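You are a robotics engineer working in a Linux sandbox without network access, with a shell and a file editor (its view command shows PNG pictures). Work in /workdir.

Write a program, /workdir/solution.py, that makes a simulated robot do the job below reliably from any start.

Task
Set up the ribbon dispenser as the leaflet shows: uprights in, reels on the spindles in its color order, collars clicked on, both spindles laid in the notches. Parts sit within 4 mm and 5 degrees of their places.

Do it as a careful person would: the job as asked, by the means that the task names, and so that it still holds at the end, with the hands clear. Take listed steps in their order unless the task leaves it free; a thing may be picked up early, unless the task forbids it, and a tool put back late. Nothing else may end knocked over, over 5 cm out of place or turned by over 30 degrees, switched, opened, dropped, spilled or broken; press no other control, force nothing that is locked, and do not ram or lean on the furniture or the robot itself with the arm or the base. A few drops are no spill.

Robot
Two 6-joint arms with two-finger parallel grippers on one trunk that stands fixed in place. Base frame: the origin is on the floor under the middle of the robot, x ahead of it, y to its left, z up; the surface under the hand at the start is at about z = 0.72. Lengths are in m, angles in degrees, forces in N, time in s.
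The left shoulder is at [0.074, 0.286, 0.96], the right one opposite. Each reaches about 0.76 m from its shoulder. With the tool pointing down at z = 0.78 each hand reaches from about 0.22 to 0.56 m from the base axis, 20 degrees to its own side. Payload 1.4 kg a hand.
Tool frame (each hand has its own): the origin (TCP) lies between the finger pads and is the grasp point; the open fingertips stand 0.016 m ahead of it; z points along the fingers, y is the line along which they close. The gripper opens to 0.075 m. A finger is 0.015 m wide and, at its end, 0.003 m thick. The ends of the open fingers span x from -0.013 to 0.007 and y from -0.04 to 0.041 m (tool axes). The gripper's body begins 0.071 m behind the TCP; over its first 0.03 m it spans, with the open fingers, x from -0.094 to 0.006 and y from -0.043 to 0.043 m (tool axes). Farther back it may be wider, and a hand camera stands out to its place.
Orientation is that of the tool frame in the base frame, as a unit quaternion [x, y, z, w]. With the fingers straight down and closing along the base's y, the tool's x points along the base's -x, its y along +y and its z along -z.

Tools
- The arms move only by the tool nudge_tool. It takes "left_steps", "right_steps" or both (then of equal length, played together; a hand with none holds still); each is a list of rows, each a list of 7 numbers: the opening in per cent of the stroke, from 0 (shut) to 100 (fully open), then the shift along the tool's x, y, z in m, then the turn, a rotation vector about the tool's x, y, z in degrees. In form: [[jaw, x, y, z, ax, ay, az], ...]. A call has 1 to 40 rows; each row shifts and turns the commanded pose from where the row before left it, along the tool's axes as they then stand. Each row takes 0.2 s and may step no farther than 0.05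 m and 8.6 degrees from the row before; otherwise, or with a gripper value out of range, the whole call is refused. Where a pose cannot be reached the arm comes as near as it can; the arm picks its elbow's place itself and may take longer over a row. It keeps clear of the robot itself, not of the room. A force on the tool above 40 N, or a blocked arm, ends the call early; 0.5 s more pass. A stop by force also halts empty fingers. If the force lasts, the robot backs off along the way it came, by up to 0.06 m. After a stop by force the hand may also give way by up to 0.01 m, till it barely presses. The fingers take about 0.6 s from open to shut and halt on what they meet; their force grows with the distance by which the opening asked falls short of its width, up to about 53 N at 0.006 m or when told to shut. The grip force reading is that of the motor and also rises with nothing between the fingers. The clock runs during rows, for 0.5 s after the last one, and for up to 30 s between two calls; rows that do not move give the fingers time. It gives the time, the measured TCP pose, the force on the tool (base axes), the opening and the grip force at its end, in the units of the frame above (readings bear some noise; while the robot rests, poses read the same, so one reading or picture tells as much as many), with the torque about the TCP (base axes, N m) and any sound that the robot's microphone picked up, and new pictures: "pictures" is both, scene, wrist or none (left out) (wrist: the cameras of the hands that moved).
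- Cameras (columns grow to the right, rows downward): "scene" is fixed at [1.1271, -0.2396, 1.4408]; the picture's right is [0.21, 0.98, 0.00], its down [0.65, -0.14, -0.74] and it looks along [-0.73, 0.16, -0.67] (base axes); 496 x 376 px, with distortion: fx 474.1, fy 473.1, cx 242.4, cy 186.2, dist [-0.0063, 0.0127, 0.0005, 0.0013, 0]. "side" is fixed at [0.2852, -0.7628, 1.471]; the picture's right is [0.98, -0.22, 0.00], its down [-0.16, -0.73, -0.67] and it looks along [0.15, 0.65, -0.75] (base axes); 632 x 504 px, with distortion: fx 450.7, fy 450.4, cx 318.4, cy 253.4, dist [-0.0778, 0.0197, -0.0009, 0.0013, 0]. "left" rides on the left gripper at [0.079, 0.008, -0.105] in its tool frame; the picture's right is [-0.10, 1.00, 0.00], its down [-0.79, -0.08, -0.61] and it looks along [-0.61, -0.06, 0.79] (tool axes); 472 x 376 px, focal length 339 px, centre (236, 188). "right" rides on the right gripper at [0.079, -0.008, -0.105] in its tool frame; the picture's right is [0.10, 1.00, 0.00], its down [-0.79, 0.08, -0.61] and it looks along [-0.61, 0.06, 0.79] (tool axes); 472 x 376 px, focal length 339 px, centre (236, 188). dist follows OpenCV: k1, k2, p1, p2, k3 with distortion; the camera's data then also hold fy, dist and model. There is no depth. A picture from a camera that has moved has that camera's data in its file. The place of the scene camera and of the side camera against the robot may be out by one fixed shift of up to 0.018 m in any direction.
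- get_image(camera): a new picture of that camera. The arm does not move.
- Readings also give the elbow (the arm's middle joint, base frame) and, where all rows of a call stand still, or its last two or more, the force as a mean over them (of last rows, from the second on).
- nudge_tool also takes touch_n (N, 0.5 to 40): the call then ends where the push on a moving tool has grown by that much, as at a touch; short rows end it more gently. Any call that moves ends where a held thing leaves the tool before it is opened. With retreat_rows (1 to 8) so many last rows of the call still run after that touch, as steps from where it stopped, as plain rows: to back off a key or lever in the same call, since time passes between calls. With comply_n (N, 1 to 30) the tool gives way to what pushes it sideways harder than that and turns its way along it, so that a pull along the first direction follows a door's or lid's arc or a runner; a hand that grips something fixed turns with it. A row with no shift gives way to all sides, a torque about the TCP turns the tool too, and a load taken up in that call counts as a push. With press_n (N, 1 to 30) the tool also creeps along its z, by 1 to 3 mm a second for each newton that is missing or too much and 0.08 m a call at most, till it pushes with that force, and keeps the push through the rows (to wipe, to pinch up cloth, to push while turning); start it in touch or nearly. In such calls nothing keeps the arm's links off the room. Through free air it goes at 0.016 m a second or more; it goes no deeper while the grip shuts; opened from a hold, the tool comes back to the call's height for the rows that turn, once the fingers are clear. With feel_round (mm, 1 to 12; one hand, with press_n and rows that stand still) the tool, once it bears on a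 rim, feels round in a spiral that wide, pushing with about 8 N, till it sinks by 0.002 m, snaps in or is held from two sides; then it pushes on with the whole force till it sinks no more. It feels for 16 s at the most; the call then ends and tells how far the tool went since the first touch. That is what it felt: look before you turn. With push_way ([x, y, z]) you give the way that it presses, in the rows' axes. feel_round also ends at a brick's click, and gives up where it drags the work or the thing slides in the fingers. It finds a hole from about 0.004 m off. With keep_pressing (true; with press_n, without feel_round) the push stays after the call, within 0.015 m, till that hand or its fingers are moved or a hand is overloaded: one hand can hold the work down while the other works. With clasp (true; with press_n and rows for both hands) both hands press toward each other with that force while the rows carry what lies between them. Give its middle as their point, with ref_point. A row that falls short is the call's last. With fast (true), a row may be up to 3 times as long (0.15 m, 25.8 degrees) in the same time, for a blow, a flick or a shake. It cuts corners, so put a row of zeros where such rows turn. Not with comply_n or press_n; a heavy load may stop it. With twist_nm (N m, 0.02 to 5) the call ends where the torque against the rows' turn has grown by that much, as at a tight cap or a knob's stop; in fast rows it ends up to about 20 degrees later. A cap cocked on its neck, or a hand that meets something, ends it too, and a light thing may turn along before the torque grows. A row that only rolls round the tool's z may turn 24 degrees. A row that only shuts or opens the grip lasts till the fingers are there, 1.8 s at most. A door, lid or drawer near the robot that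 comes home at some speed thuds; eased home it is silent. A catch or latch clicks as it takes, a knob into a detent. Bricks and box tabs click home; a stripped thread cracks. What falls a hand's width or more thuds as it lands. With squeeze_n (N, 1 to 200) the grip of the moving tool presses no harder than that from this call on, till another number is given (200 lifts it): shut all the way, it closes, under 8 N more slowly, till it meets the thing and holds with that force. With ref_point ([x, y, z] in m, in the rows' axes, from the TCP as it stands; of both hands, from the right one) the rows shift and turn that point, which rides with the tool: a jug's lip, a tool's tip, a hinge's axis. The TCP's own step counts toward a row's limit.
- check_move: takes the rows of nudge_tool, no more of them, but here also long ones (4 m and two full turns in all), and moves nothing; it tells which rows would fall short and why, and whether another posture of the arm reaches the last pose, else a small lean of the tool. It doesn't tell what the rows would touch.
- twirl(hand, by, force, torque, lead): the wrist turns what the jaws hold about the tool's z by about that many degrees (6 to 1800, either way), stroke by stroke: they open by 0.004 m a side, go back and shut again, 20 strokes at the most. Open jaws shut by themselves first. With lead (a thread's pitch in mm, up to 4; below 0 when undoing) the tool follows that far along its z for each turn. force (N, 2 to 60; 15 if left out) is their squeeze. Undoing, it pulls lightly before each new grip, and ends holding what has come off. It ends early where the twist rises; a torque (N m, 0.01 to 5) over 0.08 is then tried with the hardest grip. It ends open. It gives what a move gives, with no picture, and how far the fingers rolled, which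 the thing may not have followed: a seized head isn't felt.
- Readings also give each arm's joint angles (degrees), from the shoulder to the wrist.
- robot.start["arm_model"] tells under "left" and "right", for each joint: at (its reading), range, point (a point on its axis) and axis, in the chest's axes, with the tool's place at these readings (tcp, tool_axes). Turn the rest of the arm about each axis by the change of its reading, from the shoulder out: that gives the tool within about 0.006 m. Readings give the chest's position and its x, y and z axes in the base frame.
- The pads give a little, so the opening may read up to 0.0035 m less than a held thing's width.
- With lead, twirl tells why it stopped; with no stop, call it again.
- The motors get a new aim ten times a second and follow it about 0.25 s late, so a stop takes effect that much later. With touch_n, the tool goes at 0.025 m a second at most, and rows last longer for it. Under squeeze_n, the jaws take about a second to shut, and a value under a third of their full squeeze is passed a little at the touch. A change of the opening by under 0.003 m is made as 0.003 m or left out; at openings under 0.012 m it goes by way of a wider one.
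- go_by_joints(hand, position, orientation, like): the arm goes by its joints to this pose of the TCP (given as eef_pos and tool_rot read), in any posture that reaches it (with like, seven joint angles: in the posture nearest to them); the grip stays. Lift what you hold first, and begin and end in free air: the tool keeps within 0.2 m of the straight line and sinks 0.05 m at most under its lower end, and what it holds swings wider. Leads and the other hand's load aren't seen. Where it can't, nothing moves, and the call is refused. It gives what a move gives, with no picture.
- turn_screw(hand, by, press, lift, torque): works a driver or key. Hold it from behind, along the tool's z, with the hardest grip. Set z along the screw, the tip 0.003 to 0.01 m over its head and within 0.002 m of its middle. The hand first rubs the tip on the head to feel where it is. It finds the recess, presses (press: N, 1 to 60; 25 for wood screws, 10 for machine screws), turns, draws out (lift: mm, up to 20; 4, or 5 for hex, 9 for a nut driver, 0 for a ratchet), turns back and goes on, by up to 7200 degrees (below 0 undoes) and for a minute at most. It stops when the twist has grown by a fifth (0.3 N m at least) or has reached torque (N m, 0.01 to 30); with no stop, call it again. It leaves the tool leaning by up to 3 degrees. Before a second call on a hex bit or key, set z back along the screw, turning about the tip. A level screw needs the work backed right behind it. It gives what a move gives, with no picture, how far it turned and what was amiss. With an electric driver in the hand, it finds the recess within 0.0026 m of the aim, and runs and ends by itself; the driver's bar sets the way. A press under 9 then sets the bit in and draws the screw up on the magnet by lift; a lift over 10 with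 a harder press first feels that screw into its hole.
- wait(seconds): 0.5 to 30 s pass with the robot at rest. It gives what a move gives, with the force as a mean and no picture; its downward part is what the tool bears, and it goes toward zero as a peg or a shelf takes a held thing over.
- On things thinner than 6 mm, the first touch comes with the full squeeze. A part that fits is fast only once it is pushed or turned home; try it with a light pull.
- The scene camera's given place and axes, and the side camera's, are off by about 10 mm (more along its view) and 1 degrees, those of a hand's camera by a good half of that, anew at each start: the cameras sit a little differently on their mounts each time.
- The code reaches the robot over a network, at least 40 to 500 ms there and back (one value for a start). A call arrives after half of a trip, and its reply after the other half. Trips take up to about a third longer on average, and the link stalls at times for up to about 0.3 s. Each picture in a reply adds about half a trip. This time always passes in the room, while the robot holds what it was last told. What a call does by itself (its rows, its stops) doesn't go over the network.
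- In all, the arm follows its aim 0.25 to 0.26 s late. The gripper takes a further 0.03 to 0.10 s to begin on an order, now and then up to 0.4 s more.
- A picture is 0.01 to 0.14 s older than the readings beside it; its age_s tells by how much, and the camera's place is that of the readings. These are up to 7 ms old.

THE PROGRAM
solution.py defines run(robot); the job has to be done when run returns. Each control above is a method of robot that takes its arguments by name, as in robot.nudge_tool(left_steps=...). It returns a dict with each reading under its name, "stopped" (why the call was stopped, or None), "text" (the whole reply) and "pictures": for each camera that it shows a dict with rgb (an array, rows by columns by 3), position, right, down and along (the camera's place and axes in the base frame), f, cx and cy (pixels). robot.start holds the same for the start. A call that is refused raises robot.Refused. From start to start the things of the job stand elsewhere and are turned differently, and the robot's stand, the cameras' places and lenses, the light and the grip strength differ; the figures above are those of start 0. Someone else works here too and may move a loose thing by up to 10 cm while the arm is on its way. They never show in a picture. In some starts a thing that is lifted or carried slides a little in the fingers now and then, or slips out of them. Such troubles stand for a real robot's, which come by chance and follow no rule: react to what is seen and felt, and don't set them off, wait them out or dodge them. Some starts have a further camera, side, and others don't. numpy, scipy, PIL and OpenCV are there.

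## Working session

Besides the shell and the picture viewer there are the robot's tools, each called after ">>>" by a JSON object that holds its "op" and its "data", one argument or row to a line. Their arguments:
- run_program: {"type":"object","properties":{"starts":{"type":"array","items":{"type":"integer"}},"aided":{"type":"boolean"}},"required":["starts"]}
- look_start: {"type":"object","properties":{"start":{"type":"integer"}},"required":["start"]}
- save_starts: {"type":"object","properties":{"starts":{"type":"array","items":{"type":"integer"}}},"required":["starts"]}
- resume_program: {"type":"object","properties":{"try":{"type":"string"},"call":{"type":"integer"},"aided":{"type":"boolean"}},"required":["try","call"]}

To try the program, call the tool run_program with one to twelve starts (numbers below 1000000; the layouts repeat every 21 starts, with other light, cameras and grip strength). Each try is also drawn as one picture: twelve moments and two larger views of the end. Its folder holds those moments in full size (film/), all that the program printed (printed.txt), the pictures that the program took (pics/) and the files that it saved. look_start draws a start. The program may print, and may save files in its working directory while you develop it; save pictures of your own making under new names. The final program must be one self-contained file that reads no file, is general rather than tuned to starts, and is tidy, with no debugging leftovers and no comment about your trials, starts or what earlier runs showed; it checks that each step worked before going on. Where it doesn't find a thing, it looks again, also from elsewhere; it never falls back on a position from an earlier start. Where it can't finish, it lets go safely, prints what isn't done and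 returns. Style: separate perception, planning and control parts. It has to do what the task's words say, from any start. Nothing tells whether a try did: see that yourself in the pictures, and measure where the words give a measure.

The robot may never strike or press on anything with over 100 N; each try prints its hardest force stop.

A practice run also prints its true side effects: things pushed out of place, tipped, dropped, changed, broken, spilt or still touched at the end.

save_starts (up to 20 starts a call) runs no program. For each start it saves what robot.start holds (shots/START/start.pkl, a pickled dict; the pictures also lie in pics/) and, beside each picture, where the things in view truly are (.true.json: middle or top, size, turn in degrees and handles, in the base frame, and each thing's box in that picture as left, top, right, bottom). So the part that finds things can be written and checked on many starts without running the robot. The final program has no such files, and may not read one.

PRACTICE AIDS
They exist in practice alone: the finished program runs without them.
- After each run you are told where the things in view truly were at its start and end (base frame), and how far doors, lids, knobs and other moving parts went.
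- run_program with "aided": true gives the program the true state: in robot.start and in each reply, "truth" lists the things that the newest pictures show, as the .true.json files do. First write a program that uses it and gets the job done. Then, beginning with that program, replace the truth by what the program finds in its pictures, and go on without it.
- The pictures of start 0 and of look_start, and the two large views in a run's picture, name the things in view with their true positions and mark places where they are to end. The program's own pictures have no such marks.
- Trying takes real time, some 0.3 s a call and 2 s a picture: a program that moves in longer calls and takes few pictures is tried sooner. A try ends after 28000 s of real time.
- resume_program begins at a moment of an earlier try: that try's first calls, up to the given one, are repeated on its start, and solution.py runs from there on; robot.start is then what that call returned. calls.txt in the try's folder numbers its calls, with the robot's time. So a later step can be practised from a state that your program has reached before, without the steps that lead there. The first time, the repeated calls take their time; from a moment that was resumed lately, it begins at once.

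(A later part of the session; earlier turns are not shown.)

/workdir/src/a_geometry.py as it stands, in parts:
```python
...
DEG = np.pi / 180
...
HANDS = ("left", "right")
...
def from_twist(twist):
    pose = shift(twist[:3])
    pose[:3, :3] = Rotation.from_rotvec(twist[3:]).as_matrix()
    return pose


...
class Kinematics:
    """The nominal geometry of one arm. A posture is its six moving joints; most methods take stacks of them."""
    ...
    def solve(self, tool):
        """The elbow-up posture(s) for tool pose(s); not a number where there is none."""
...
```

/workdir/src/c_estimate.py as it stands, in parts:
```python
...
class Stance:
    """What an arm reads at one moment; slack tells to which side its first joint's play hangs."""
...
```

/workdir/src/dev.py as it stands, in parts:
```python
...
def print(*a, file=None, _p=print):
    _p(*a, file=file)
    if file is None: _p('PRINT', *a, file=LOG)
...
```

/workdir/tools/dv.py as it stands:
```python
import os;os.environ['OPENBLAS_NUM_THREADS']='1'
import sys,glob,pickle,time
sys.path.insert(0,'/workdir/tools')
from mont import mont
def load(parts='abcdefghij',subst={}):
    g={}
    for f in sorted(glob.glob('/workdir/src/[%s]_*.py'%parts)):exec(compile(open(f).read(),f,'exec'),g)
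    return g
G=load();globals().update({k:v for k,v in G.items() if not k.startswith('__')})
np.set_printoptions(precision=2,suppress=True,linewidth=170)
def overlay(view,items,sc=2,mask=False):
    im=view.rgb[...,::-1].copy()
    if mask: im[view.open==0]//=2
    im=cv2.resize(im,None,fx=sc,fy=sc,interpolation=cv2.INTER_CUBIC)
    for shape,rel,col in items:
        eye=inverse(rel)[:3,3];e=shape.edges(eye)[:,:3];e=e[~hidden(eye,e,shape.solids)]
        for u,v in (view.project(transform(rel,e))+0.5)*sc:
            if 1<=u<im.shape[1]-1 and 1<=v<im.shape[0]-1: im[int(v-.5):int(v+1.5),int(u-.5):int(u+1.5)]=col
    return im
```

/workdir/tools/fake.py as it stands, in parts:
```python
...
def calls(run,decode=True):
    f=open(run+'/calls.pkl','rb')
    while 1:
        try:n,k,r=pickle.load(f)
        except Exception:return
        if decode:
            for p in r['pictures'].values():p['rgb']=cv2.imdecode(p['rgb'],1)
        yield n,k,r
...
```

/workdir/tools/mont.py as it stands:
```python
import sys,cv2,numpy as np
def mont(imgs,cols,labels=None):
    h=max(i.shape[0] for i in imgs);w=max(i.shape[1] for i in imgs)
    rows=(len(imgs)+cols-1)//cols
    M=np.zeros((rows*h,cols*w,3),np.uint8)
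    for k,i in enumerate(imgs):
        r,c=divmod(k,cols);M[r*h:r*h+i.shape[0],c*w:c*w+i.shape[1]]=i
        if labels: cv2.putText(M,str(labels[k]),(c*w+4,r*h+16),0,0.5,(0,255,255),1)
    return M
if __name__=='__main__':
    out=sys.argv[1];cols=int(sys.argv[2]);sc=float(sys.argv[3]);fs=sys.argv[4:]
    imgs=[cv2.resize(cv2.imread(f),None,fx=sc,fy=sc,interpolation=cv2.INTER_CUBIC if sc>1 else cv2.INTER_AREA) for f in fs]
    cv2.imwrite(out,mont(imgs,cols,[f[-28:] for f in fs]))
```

View /workdir/v/a.jpg

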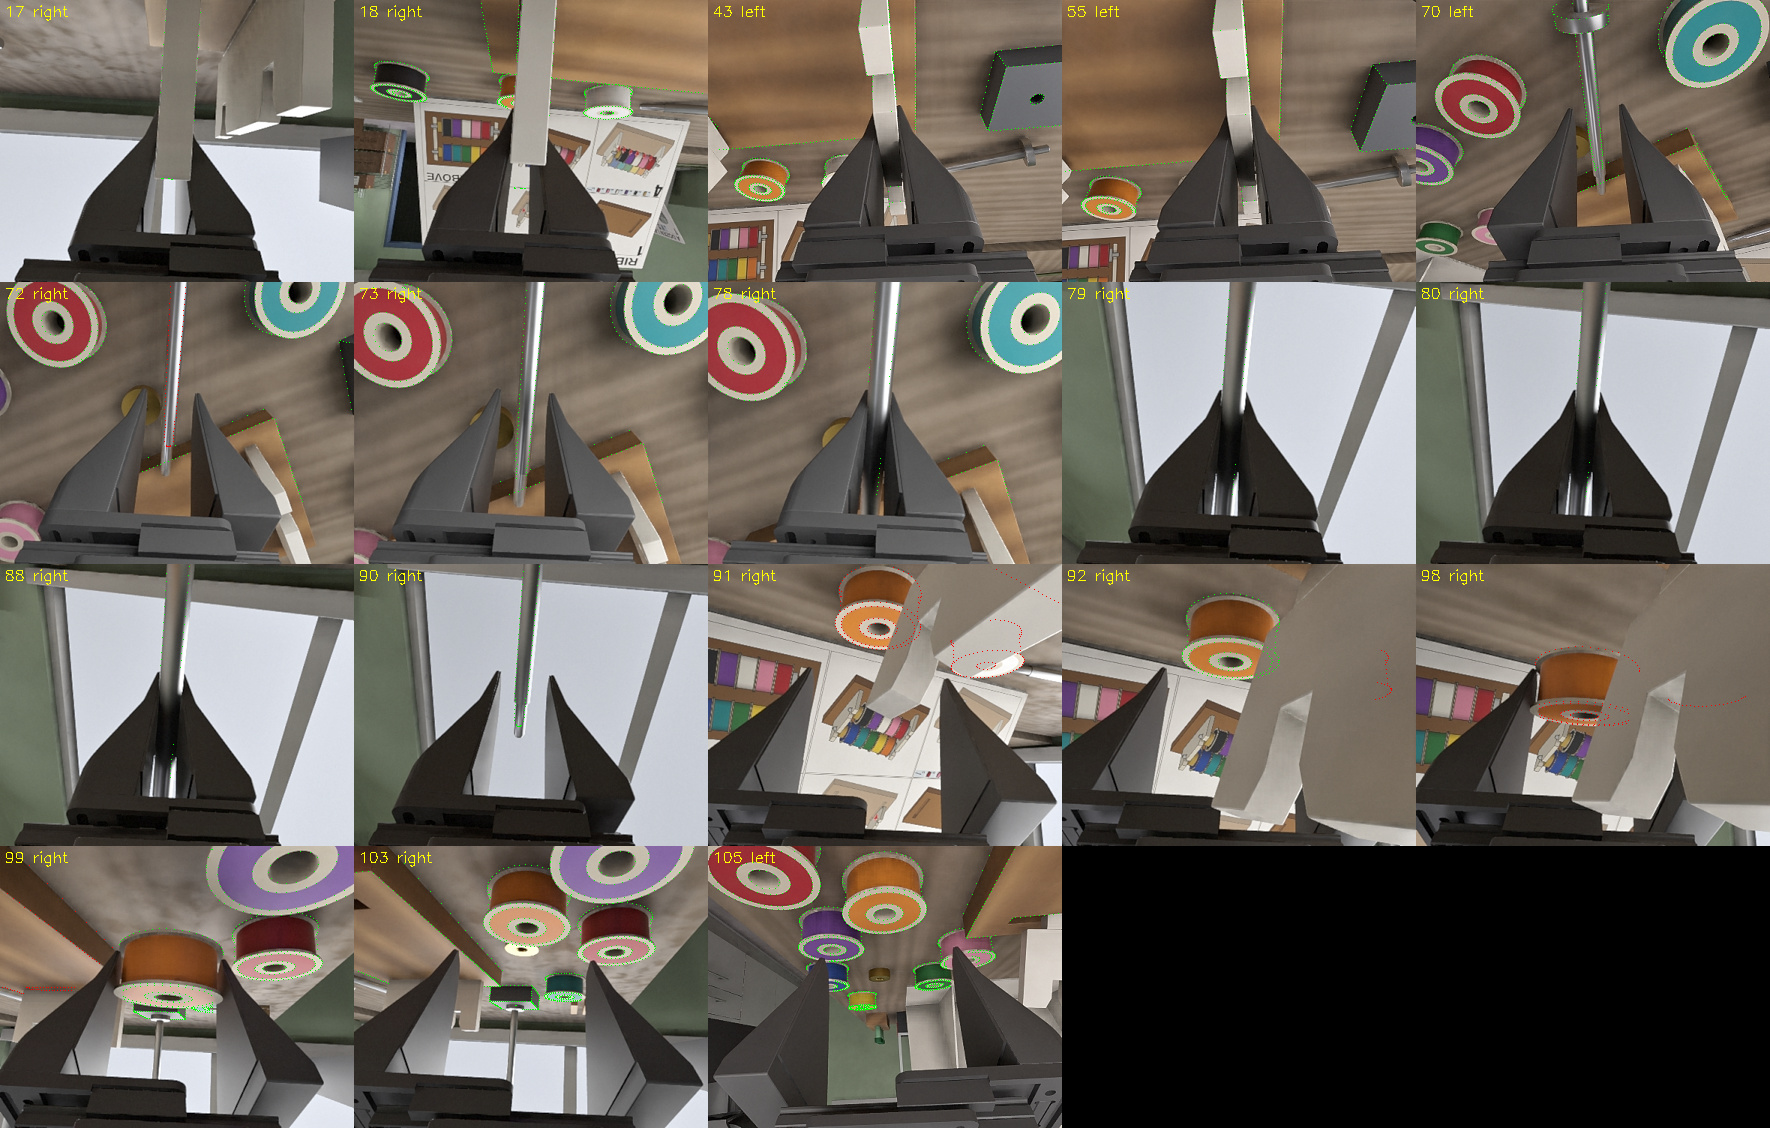

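```bash
cd /workdir/tools && cat > t11.py <<'E'
from dv import *
from fake import calls
np.set_printoptions(precision=1)
C=list(calls(sys.argv[1],False));st=C[0][2];cmd={h:Stance(h,st,0).tool for h in HANDS};K={h:Kinematics(h,st) for h in HANDS};R=[]
sel=eval(sys.argv[2])
for i,(n,k,r) in enumerate(C):
    for h in HANDS:
        if h+'_steps' in k:
            c0=cmd[h]
            for row in k[h+'_steps']:cmd[h]=cmd[h]@from_twist(np.r_[row[1:4],np.radians(row[4:])])
            s=Stance(h,r,0);qc=K[h].solve(cmd[h])
            if i in sel:print(i,h[0],len(k[h+'_steps']),'dcmd',(cmd[h]-c0)[:3,3]*1e3,'err',(s.tool-cmd[h])[:3,3]*1e3,'dqc',(qc-K[h].solve(c0))/DEG,'q-qc',(s.posture-qc)/DEG,'F',s.force)
E
python3 t11.py ../runs/009_start3 "[*range(37,57),*range(58,65),*range(80,88),*range(91,98)]"
```

```text
37 l 17 dcmd [ -58.2  -50.7 -268. ] err [-0.3 -0.7 -0. ] dqc [  6.   12.4  48.3 -24.5   9.7  83.3] q-qc [ 0.  -0.1  0.2 -0.1 -0.2 -0.2] F [0.9 0.5 1.4]
38 l 6 dcmd [ -0.9   0.9 -29.2] err [ 0.  -0.6  1.2] dqc [-0.5  4.1  3.9 -8.4 -0.3 -0.6] q-qc [ 0.2 -0.  -0.3  0.6  0.1  0.2] F [-0.2 -1.1  0.9]
39 l 4 dcmd [ -0.4   2.6 -22.2] err [-0.5 -0.   1.2] dqc [-1.1  4.1  2.3 -6.7 -0.6 -1.5] q-qc [ 0.  -0.5  0.2  0.1  0.2  0.2] F [ 1.6 -0.2  0.8]
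40 l 1 dcmd [ 0.4  0.2 -8.5] err [0.5 0.3 1.2] dqc [-0.   2.   0.4 -2.2  0.  -0.1] q-qc [ 0.  -0.5  0.2  0.1  0.2  0.2] F [-0.3 -0.7  1.3]
41 l 2 dcmd [0. 0. 0.] err [-0.7  0.1  0.5] dqc [0. 0. 0. 0. 0. 0.] q-qc [ 0.  -0.2  0.1  0.2  0.2  0.2] F [-0.6 -0.5  1.7]
42 l 8 dcmd [-0.6  0.3 39.5] err [-2.3 -0.5 -2.1] dqc [-0.  -7.2 -3.9 11.4  0.1 -0.1] q-qc [ 0.1 -0.1  0.6 -0.5  0.1  0.3] F [-0.1 -1.  -1.6]
43 l 17 dcmd [ 223.4 -191.9   -4.6] err [-0.8  1.4  0.5] dqc [ 29.4  56.3 -87.1  23.9  -5.2 -58.5] q-qc [-0.1 -0.5  0.8 -0.2  0.1  0.4] F [-2.6  2.3  0.2]
44 l 2 dcmd [  3.5  -1.9 -10.8] err [-1.5  0.8  1.4] dqc [ 0.1  0.3  1.8 -3.2  0.1  0.1] q-qc [-0.1 -0.3  0.2  0.3 -0.1  0.1] F [-1.2  0.6 -0.5]
45 l 1 dcmd [ 1.6 -0.4 -4.7] err [-3.   0.8 -0.8] dqc [ 0.   0.6 -0.  -0.7  0.1  0. ] q-qc [-0.1 -0.4  1.  -0.1 -0.1  0.2] F [-2.8  1.3 -0.1]
46 l 1 dcmd [ 1.3 -0.2 -0.1] err [-1.   0.4  0.4] dqc [-0.   0.3 -0.5  0.1  0.  -0.1] q-qc [-0.2 -0.1  0.3  0.1 -0.2  0.1] F [-7.7  4.3 -1. ]
47 l 1 dcmd [-1.2  1.2 -0.8] err [-2.2  0.3 -1.9] dqc [-0.1 -0.5  1.1 -0.6  0.1 -0.1] q-qc [-0.1  0.   0.4  0.  -0.2  0.2] F [ 2.1 -0.2 -0.4]
48 l 1 dcmd [ 0.7 -0.2  1.9] err [-0.8 -0.3 -1.5] dqc [ 0.  -0.  -0.4  0.3  0.  -0.1] q-qc [-0.   0.3 -0.2  0.3 -0.2  0.2] F [-2.8  0.6 -0.4]
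49 l 6 dcmd [-1.6 -0.5 -9.1] err [ 0.3 -0.   2.2] dqc [ 0.1  0.1  1.9 -2.  -0.1  0.1] q-qc [-0.   0.1 -0.8  0.9 -0.1  0.1] F [ 2.5 -1.  -0.4]
50 l 13 dcmd [ 0.9  0.  -0. ] err [-1.6  0.7 -0.3] dqc [-0.   0.3 -0.6  0.3 -0.  -0. ] q-qc [-0.1  0.3 -0.4  0.8 -0.1  0.1] F [-6.   1.9 -1.1]
51 l 5 dcmd [ -0.9   0.5 -10. ] err [-1.1  0.   3.8] dqc [-0.   0.4  1.6 -2.  -0.   0.1] q-qc [ 0.  -0.1 -0.6  1.1  0.   0.1] F [-1.1  0.3  0.4]
52 l 6 dcmd [ -6.8   2.4 -13. ] err [ 4.6 -2.  13.8] dqc [ 0.1  1.3  0.7 -0.1  0.1  0. ] q-qc [-0.  -1.9  0.3 -0.1 -0.2  0.1] F [ 3.7 -1.9  3. ]
53 l 6 dcmd [ -7.    3.  -12.7] err [11.7 -5.2 24.8] dqc [ 0.   1.3  0.7 -0.1  0.1  0. ] q-qc [-0.1 -2.8 -0.8  0.2 -0.3  0.1] F [-1.5 -0.4  7.4]
54 l 10 dcmd [-14.7   6.8 -24.5] err [ 26.1 -11.   48.7] dqc [-0.1  2.6  1.3 -0.2  0.1  0. ] q-qc [-0.1 -5.  -2.7  1.  -0.4  0. ] F [-7.9  2.7 15.1]
55 l 18 dcmd [ 28.3 -12.2  50.1] err [-0.2 -0.   0.1] dqc [ 0.  -5.2 -2.6  0.4 -0.3 -0.1] q-qc [-0.1  0.3 -0.5  0.6 -0.1  0.1] F [0.4 0.1 0.6]
56 l 2 dcmd [0. 0. 0.] err [-0.1  0.1  0. ] dqc [0. 0. 0. 0. 0. 0.] q-qc [-0.1  0.3 -0.5  0.6  0.   0.2] F [0.3 0.3 0.1]
58 l 13 dcmd [ 43.2 250.3 -49. ] err [-0.9 -0.5  2. ] dqc [-29.8  13.7 -14.9   4.6  -5.4 -31.9] q-qc [ 0.  -0.3  0.2  0.2  0.3  0.5] F [4.4 0.2 0.4]
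59 l 6 dcmd [  1.9   0.7 -29.9] err [-0.1 -1.1  2.1] dqc [-0.1  2.6  1.6 -4.1 -0.1 -0.3] q-qc [ 0.2 -0.2 -0.1  0.3  0.2  0.3] F [12.3  2.2 -0.6]
60 l 5 dcmd [  3.3  -2.  -23.9] err [-0.8  1.   3.2] dqc [ 0.2  3.3 -1.2 -2.1 -0.1  0. ] q-qc [-0.2 -0.3 -0.   0.5  0.1 -0. ] F [ 9.8  1.3 -1. ]
61 l 1 dcmd [ 0.1  0.8 -9.2] err [-1.4  0.9  3.7] dqc [-0.1  0.8  0.4 -1.3 -0.   0. ] q-qc [-0.2 -1.1  1.3 -0.3  0.1 -0.1] F [ 1.1  0.4 -0.7]
62 l 1 dcmd [ 0.5 -0.6 -0.6] err [-1.8  0.9  3.1] dqc [ 0.1  0.5 -0.8  0.4  0.   0.1] q-qc [-0.1 -1.2  1.7 -0.5  0.1 -0.2] F [-3.1 -0.6 -0.3]
63 l 1 dcmd [ 0.7 -1.6  0.4] err [-1.   1.4  1.8] dqc [ 0.2  0.2 -0.6  0.3  0.   0.1] q-qc [-0.1 -0.6  1.  -0.4  0.1 -0.2] F [-2.9  0.3  1.3]
64 l 2 dcmd [0. 0. 0.] err [-1.   2.   1.3] dqc [ 0. -0.  0.  0.  0.  0.] q-qc [-0.2 -1.   1.8 -1.   0.3 -0.2] F [ 0.2 -0.3  1. ]
80 r 6 dcmd [ -1.3  -0.1 -11.4] err [-2.9 -3.3 -8.4] dqc [ 0.1 -0.4 -3.1  9.9  0.1 -0.2] q-qc [0.1 0.2 0.7 0.4 0.2 0.1] F [-1.4 -1.5  0.2]
81 r 1 dcmd [2.3 2.4 4.3] err [-3.1 -2.6 -9.2] dqc [-0.1 -0.1 -1.7  2.5 -0.1 -0.1] q-qc [0.2 0.3 0.3 0.9 0.2 0.1] F [-1.2 -1.4 -1.7]
82 r 1 dcmd [ 0.9  0.5 -0.4] err [-3.  -1.6 -5.8] dqc [-0.1  0.4  0.1 -1.1 -0.1 -0. ] q-qc [ 0.3 -0.   0.2  1.2  0.3  0.1] F [0.6 1.9 0.5]
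83 r 1 dcmd [-0.2 -1.  -2.6] err [-1.4 -0.9 -2.3] dqc [-0.1  0.3  0.5 -1.1 -0.2  0. ] q-qc [ 0.  -0.1 -0.1  1.2 -0.   0.1] F [0.7 2.4 1.4]
84 r 1 dcmd [ 2.2 -3.8 -3.4] err [-2.9  0.  -1.8] dqc [-0.3  0.1  0.7 -0.7  0.2  0. ] q-qc [ 0.3 -0.2 -0.1  1.2  0.1  0.1] F [-0.3  1.2 -0.5]
85 r 6 dcmd [-0.5  0.1 -9.9] err [-2.3 -1.5 -1. ] dqc [ 0.1  1.3 -0.1 -1.2  0.1 -0. ] q-qc [ 0.1 -0.5  0.   1.5 -0.1  0.1] F [-3.4 -1.1  0.8]
86 r 6 dcmd [ -0.1   0.2 -13.4] err [ 0.4  2.8 12.3] dqc [ 0.   2.  -0.3 -1.7  0.   0. ] q-qc [ 0.1 -1.  -0.4  0.3 -0.2  0.1] F [-2.6 -2.7  3.6]
87 r 10 dcmd [ -5.7  -8.2 -26.9] err [ 2.7  9.5 23.7] dqc [-0.   1.5  0.9  1.   0.   0. ] q-qc [ 0.3 -1.1 -0.9 -1.3 -0.2  0. ] F [-2.7 -4.4  0.9]
91 r 20 dcmd [ 217.4 -266.8  -76.7] err [2.3 1.  5.9] dqc [-30.8  19.6 -51.2  71.8   6.4   1.9] q-qc [ 0.   0.2 -1.7  1.2 -0.1  0.1] F [-1.3  0.2  0.8]
92 r 6 dcmd [ 11.    3.9 -27.6] err [1.8 1.5 4.5] dqc [-0.1  7.  -7.6  0.6 -0.1  0.1] q-qc [ 0.1  0.3 -1.6  1.1 -0.1  0. ] F [-4.2 -1.5  0.5]
93 r 4 dcmd [  8.6   1.  -22.2] err [1.9 2.8 4.9] dqc [-0.1  6.5 -8.2  1.7  0.2 -0.2] q-qc [ 0.1  0.3 -1.5  0.7 -0.1  0.2] F [-4.4 -1.6  0.6]
94 r 1 dcmd [ 1.5  0.5 -9. ] err [0.5 1.8 3.3] dqc [-0.   2.5 -3.2  0.9 -0.   0. ] q-qc [ 0.1  0.3 -1.4  1.  -0.3  0.2] F [-12.9  -5.4   2.7]
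95 r 1 dcmd [1.  0.8 1.2] err [1.8 2.9 4.5] dqc [ 0.1  0.5 -1.3  0.7  0.1 -0. ] q-qc [ 0.2  1.3 -3.7  2.2 -0.2  0.2] F [-12.1  -5.2   2.3]
96 r 1 dcmd [-1.6  0.6 -0.9] err [1.4 2.3 2.1] dqc [ 0.1 -0.8  1.8 -1.   0.  -0. ] q-qc [ 0.1  0.7 -1.7  0.8 -0.1  0.1] F [14.4  6.6 -3.1]
97 r 2 dcmd [0. 0. 0.] err [-1.3  1.5  0.6] dqc [-0.  0.  0.  0.  0.  0.] q-qc [ 0.3 -0.2  0.2  0.   0.3  0.1] F [-12.1  -5.9   2.2]
```

```bash
cd /workdir && sed -n '216,500p' runs/009_start3/dev.txt | grep -v lack | cut -c1-190 | awk '/PLAN green/{p=1} /PLAN teal/{p=0} /PLAN collar/{p=1} p||/thud|heard|sound|click|PLAN|stop/' | head -70; python3 tools/pv.py runs/009_start3 140-187 5 0.75
```

```text
  PLAN orange at [350.6 -21.  733. ] -0.07 0.2s left pitch 38 h20 direct
#115 t295 l nu 2 [449.5 249.  869.8] F [ 3.4 -0.7  0.5] w74.6 g0  heard: thud
  PLAN yellow at [ 283.5 -367.1  733. ] -0.70 0.4s right pitch 0 h19 [350. -20. 720.]
  PLAN yellow at [349.8 -20.3 733. ] -0.07 0.2s left pitch 38 h20 direct
#142 t368 l nu 2 [445.2 245.9 867.9] F [-0.8  0.3  0.5] w74.4 g0  heard: thud
  PLAN green at [ 410.7 -227.9  733. ] -0.02 0.1s left pitch 45 h20 direct
#144 t377 l nu 25 [ 405.3 -190.5  785.7] F [0.3 0.8 1.1] w74.4 g0 PIC
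    see green True 0.86(1.9) 0.86(1.2) 0.86(1.2) n263 moved [-0. -0.  0.] 0.0d err[0.6 0.1 0. ] tilt0/0
#145 t380 l nu 6 [ 410.3 -204.6  760.9] F [-2.4  2.1 -0.1] w74.4 g0 PIC
    see green True 0.75(0.7) 0.75(0.4) 0.75(0.4) n259 moved [-0. -0.  0.] 0.0d err[0.6 0.1 0. ] tilt0/0
#146 t382 l nu 5 [ 414.4 -214.1  738.6] F [-2.4  4.2  0.5] w74.4 g0 
#147 t383 l nu 1 [ 416.3 -216.9  730.4] F [ 2.1 -2.9 -2.6] w74.4 g0 
#148 t385 l nu 2 [ 415.5 -217.1  727.9] F [-2.2  2.5  0.4] w55.4 g25 
#149 t388 l nu 8 [ 413.1 -214.1  756.4] F [ 1.2 -2.8 -1.6] w55.4 g26 PIC
    see green True 0.81(0.9) 0.81(0.5) 0.62(1.8) n191 moved [ 0.1 -0.   0.6] 0.4d err[ 0.4 -0.1  0.2] tilt1/1
#150 t393 l nu 22 [436.9 246.8 941.1] F [ 0.9  0.3 -0.3] w55.4 g26 PIC
    see spindle0 True 0.61(2.0) 0.56(3.2) 0.63(1.5) n41 moved [-0.8  0.1  0.4] 0.4d err[ 6.3 -0.7 -0.1] tilt0/3
    see green True 0.80(0.5) 0.81(0.3) 0.81(0.3) n188 moved [-0.1  0.   0. ] 0.0d err[1.7 0.  0.5] tilt3/3
#151 t395 l nu 4 [433.  249.  928.8] F [0.4 0.4 0.9] w55.4 g26 
#152 t396 l nu 1 [434.8 248.6 926.4] F [0.2 0.4 1. ] w55.4 g25 
#153 t399 l nu 11 [434.9 248.9 861.6] F [0.4 0.2 0. ] w55.4 g26 
#154 t401 l nu 2 [434.9 248.9 861.5] F [-2.  -0.2  0.7] w74.4 g0 
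#155 t403 l nu 8 [408.9 255.3 911.3] F [ 0.5 -0.5 -1.8] w74.4 g0 PIC
    see spindle0 True 0.30(3.1) 0.34(2.2) 0.61(4.2) n81 moved [-4.6  8.   2.5] 5.1d err[1.7 1.3 1.4] tilt4/3
    see green False 0.56(5.6) 0.60(4.8) 0.94(6.7) n70 moved [0. 0. 0.] 0.0d err[ 1.7  2.3 10.5] tilt10/3
  PLAN teal at [338.8 178.6 733.2] -0.06 0.2s left pitch 30 h21 direct
  PLAN blue at [ 260.7 -192.3  733.1] -0.00 0.2s left pitch 38 h20 direct
  PLAN collar0 at [ 331. -221.  726.] -0.07 0.1s left pitch 38 h20 direct
#180 t472 l nu 27 [ 323.8 -185.7  792.2] F [-1.5  3.   0. ] w46.6 g0 PIC
    see collar0 True 0.47(1.4) 0.80(4.5) 0.84(4.5) n89 moved [-0.8  1.3  0.4] 0.1d err[-0.8  1.3  0.4] tilt0/0
#181 t474 l nu 6 [ 327.5 -193.8  765.4] F [-0.5  2.1  0.9] w46.6 g0 PIC
    see collar0 True 0.87(3.7) 0.93(3.4) 0.93(3.4) n89 moved [-0.6  2.5  0.3] 0.1d err[-1.4  3.8  0.6] tilt0/0
#182 t476 l nu 4 [ 330.8 -197.7  744.4] F [-0.9  2.   0.7] w46.6 g0 
#183 t477 l nu 1 [ 333.2 -201.   734.6] F [-4.6  8.9  2.3] w46.6 g0 
#184 t478 l nu 1 [ 335.2 -204.6  736. ] F [-3.1  9.6  1.3] w46.6 g0 
#185 t479 l nu 1 [ 335.8 -198.5  731.7] F [-4.2  7.4  2.2] w46.6 g0 
#186 t481 l nu 2 [ 336.9 -198.6  732.4] F [-0.6  0.5  0.3] w29.3 g52 
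#187 t484 l nu 9 [ 336.3 -197.1  766. ] F [-3.7  8.2  0.4] w29.3 g52 PIC
    see collar0 True 0.97(1.4) n56 moved [ 0.5 -0.5  0.5] 0.4d err[-3.7  2.7  0.5] tilt1/0
Traceback (most recent call last):
  File "solution.py", line 1407, in run
    try: (globals().get('main') or _run)(SPY)
  File "solution.py", line 1469, in main
    fetch(w,c,g);ch=insert(w,c,g,(5,10,15,20,25));w.watch(w.release(c,g,spread([.5,.5,2],1)),*ch)
  File "solution.py", line 1437, in insert
    tool,chain=w.present(thing,goal,lead)
  File "solution.py", line 1322, in present
    raise Failure(f"the {thing.name} cannot be put in its place as it is held")
<run_path>.Failure: the collar0 cannot be put in its place as it is held
PRINT CRASH <run_path>.Failure: the collar0 cannot be put in its place as it is held
END calls 187 real 320 in calls 301
```

View /workdir/v/a.jpg

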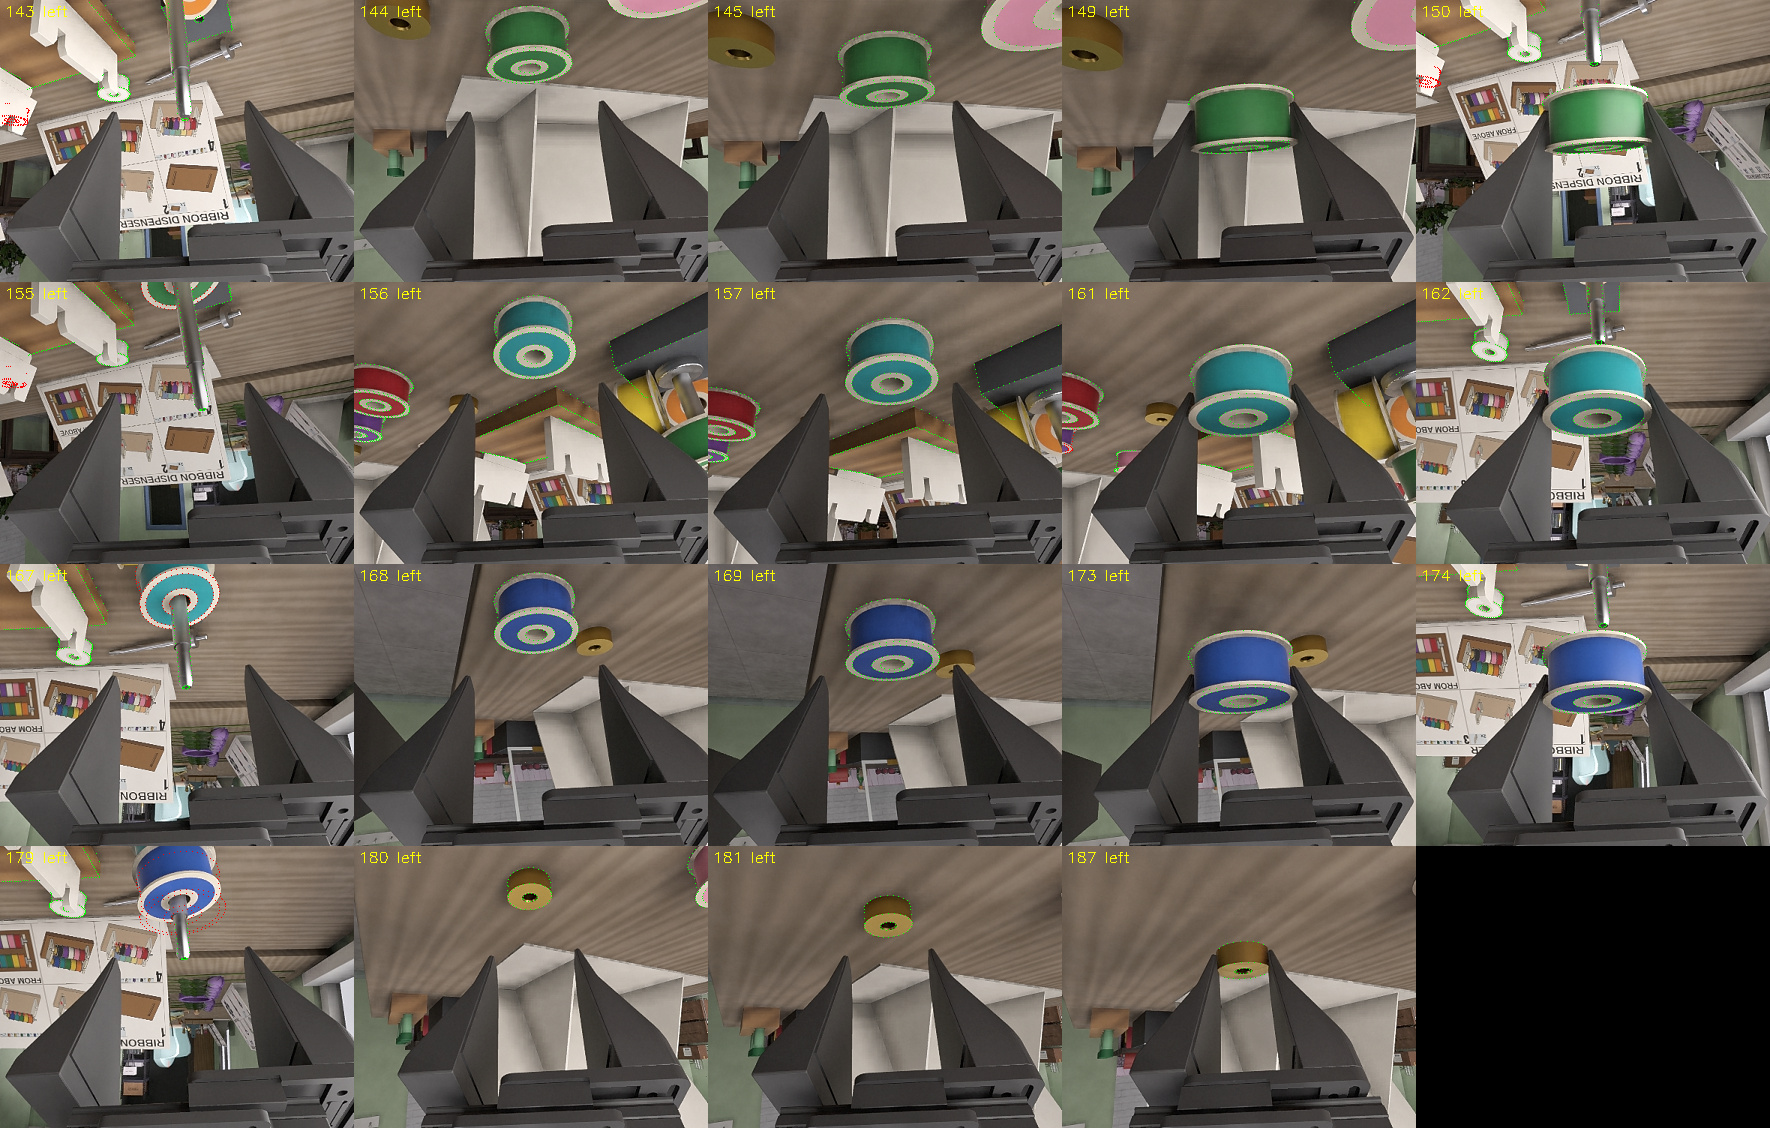

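```bash
cd /workdir && ls && wc -l src/* exp/* tools/*
```

```text
__pycache__
build.sh
exp
pics
runs
shots
solution.py
src
start0
tools
v
     198 src/a_geometry.py
     187 src/b_kit.py
     408 src/c_estimate.py
     120 src/d_world.py
      67 src/dev.py
     251 src/f_plan.py
     101 src/g_control.py
      77 src/h_job.py
      59 exp/base.py
      22 exp/e1.py
      17 exp/e2.py
      23 exp/e3.py
      34 exp/e4.py
      35 exp/e5.py
      25 exp/init.py
       7 tools/ba.py
      22 tools/cal0.py
      40 tools/cal1.py
      43 tools/cal2.py
      21 tools/cal3.py
      15 tools/cal4.py
      19 tools/dv.py
      44 tools/fake.py
      16 tools/fing.pkl
      52 tools/fing.py
      15 tools/km.py
      16 tools/leaf.py
      13 tools/mont.py
      22 tools/pv.py
       6 tools/show.py
      10 tools/t1.py
       5 tools/t10.py
      12 tools/t11.py
      13 tools/t2.py
      37 tools/t3.py
      28 tools/t4.py
      10 tools/t5.py
      19 tools/t6.py
       8 tools/t7.py
      26 tools/t8.py
      12 tools/t9.py
      16 tools/truth.py
    8432 tools/v3.pkl
      40 tools/vis0.py
   10643 total
```

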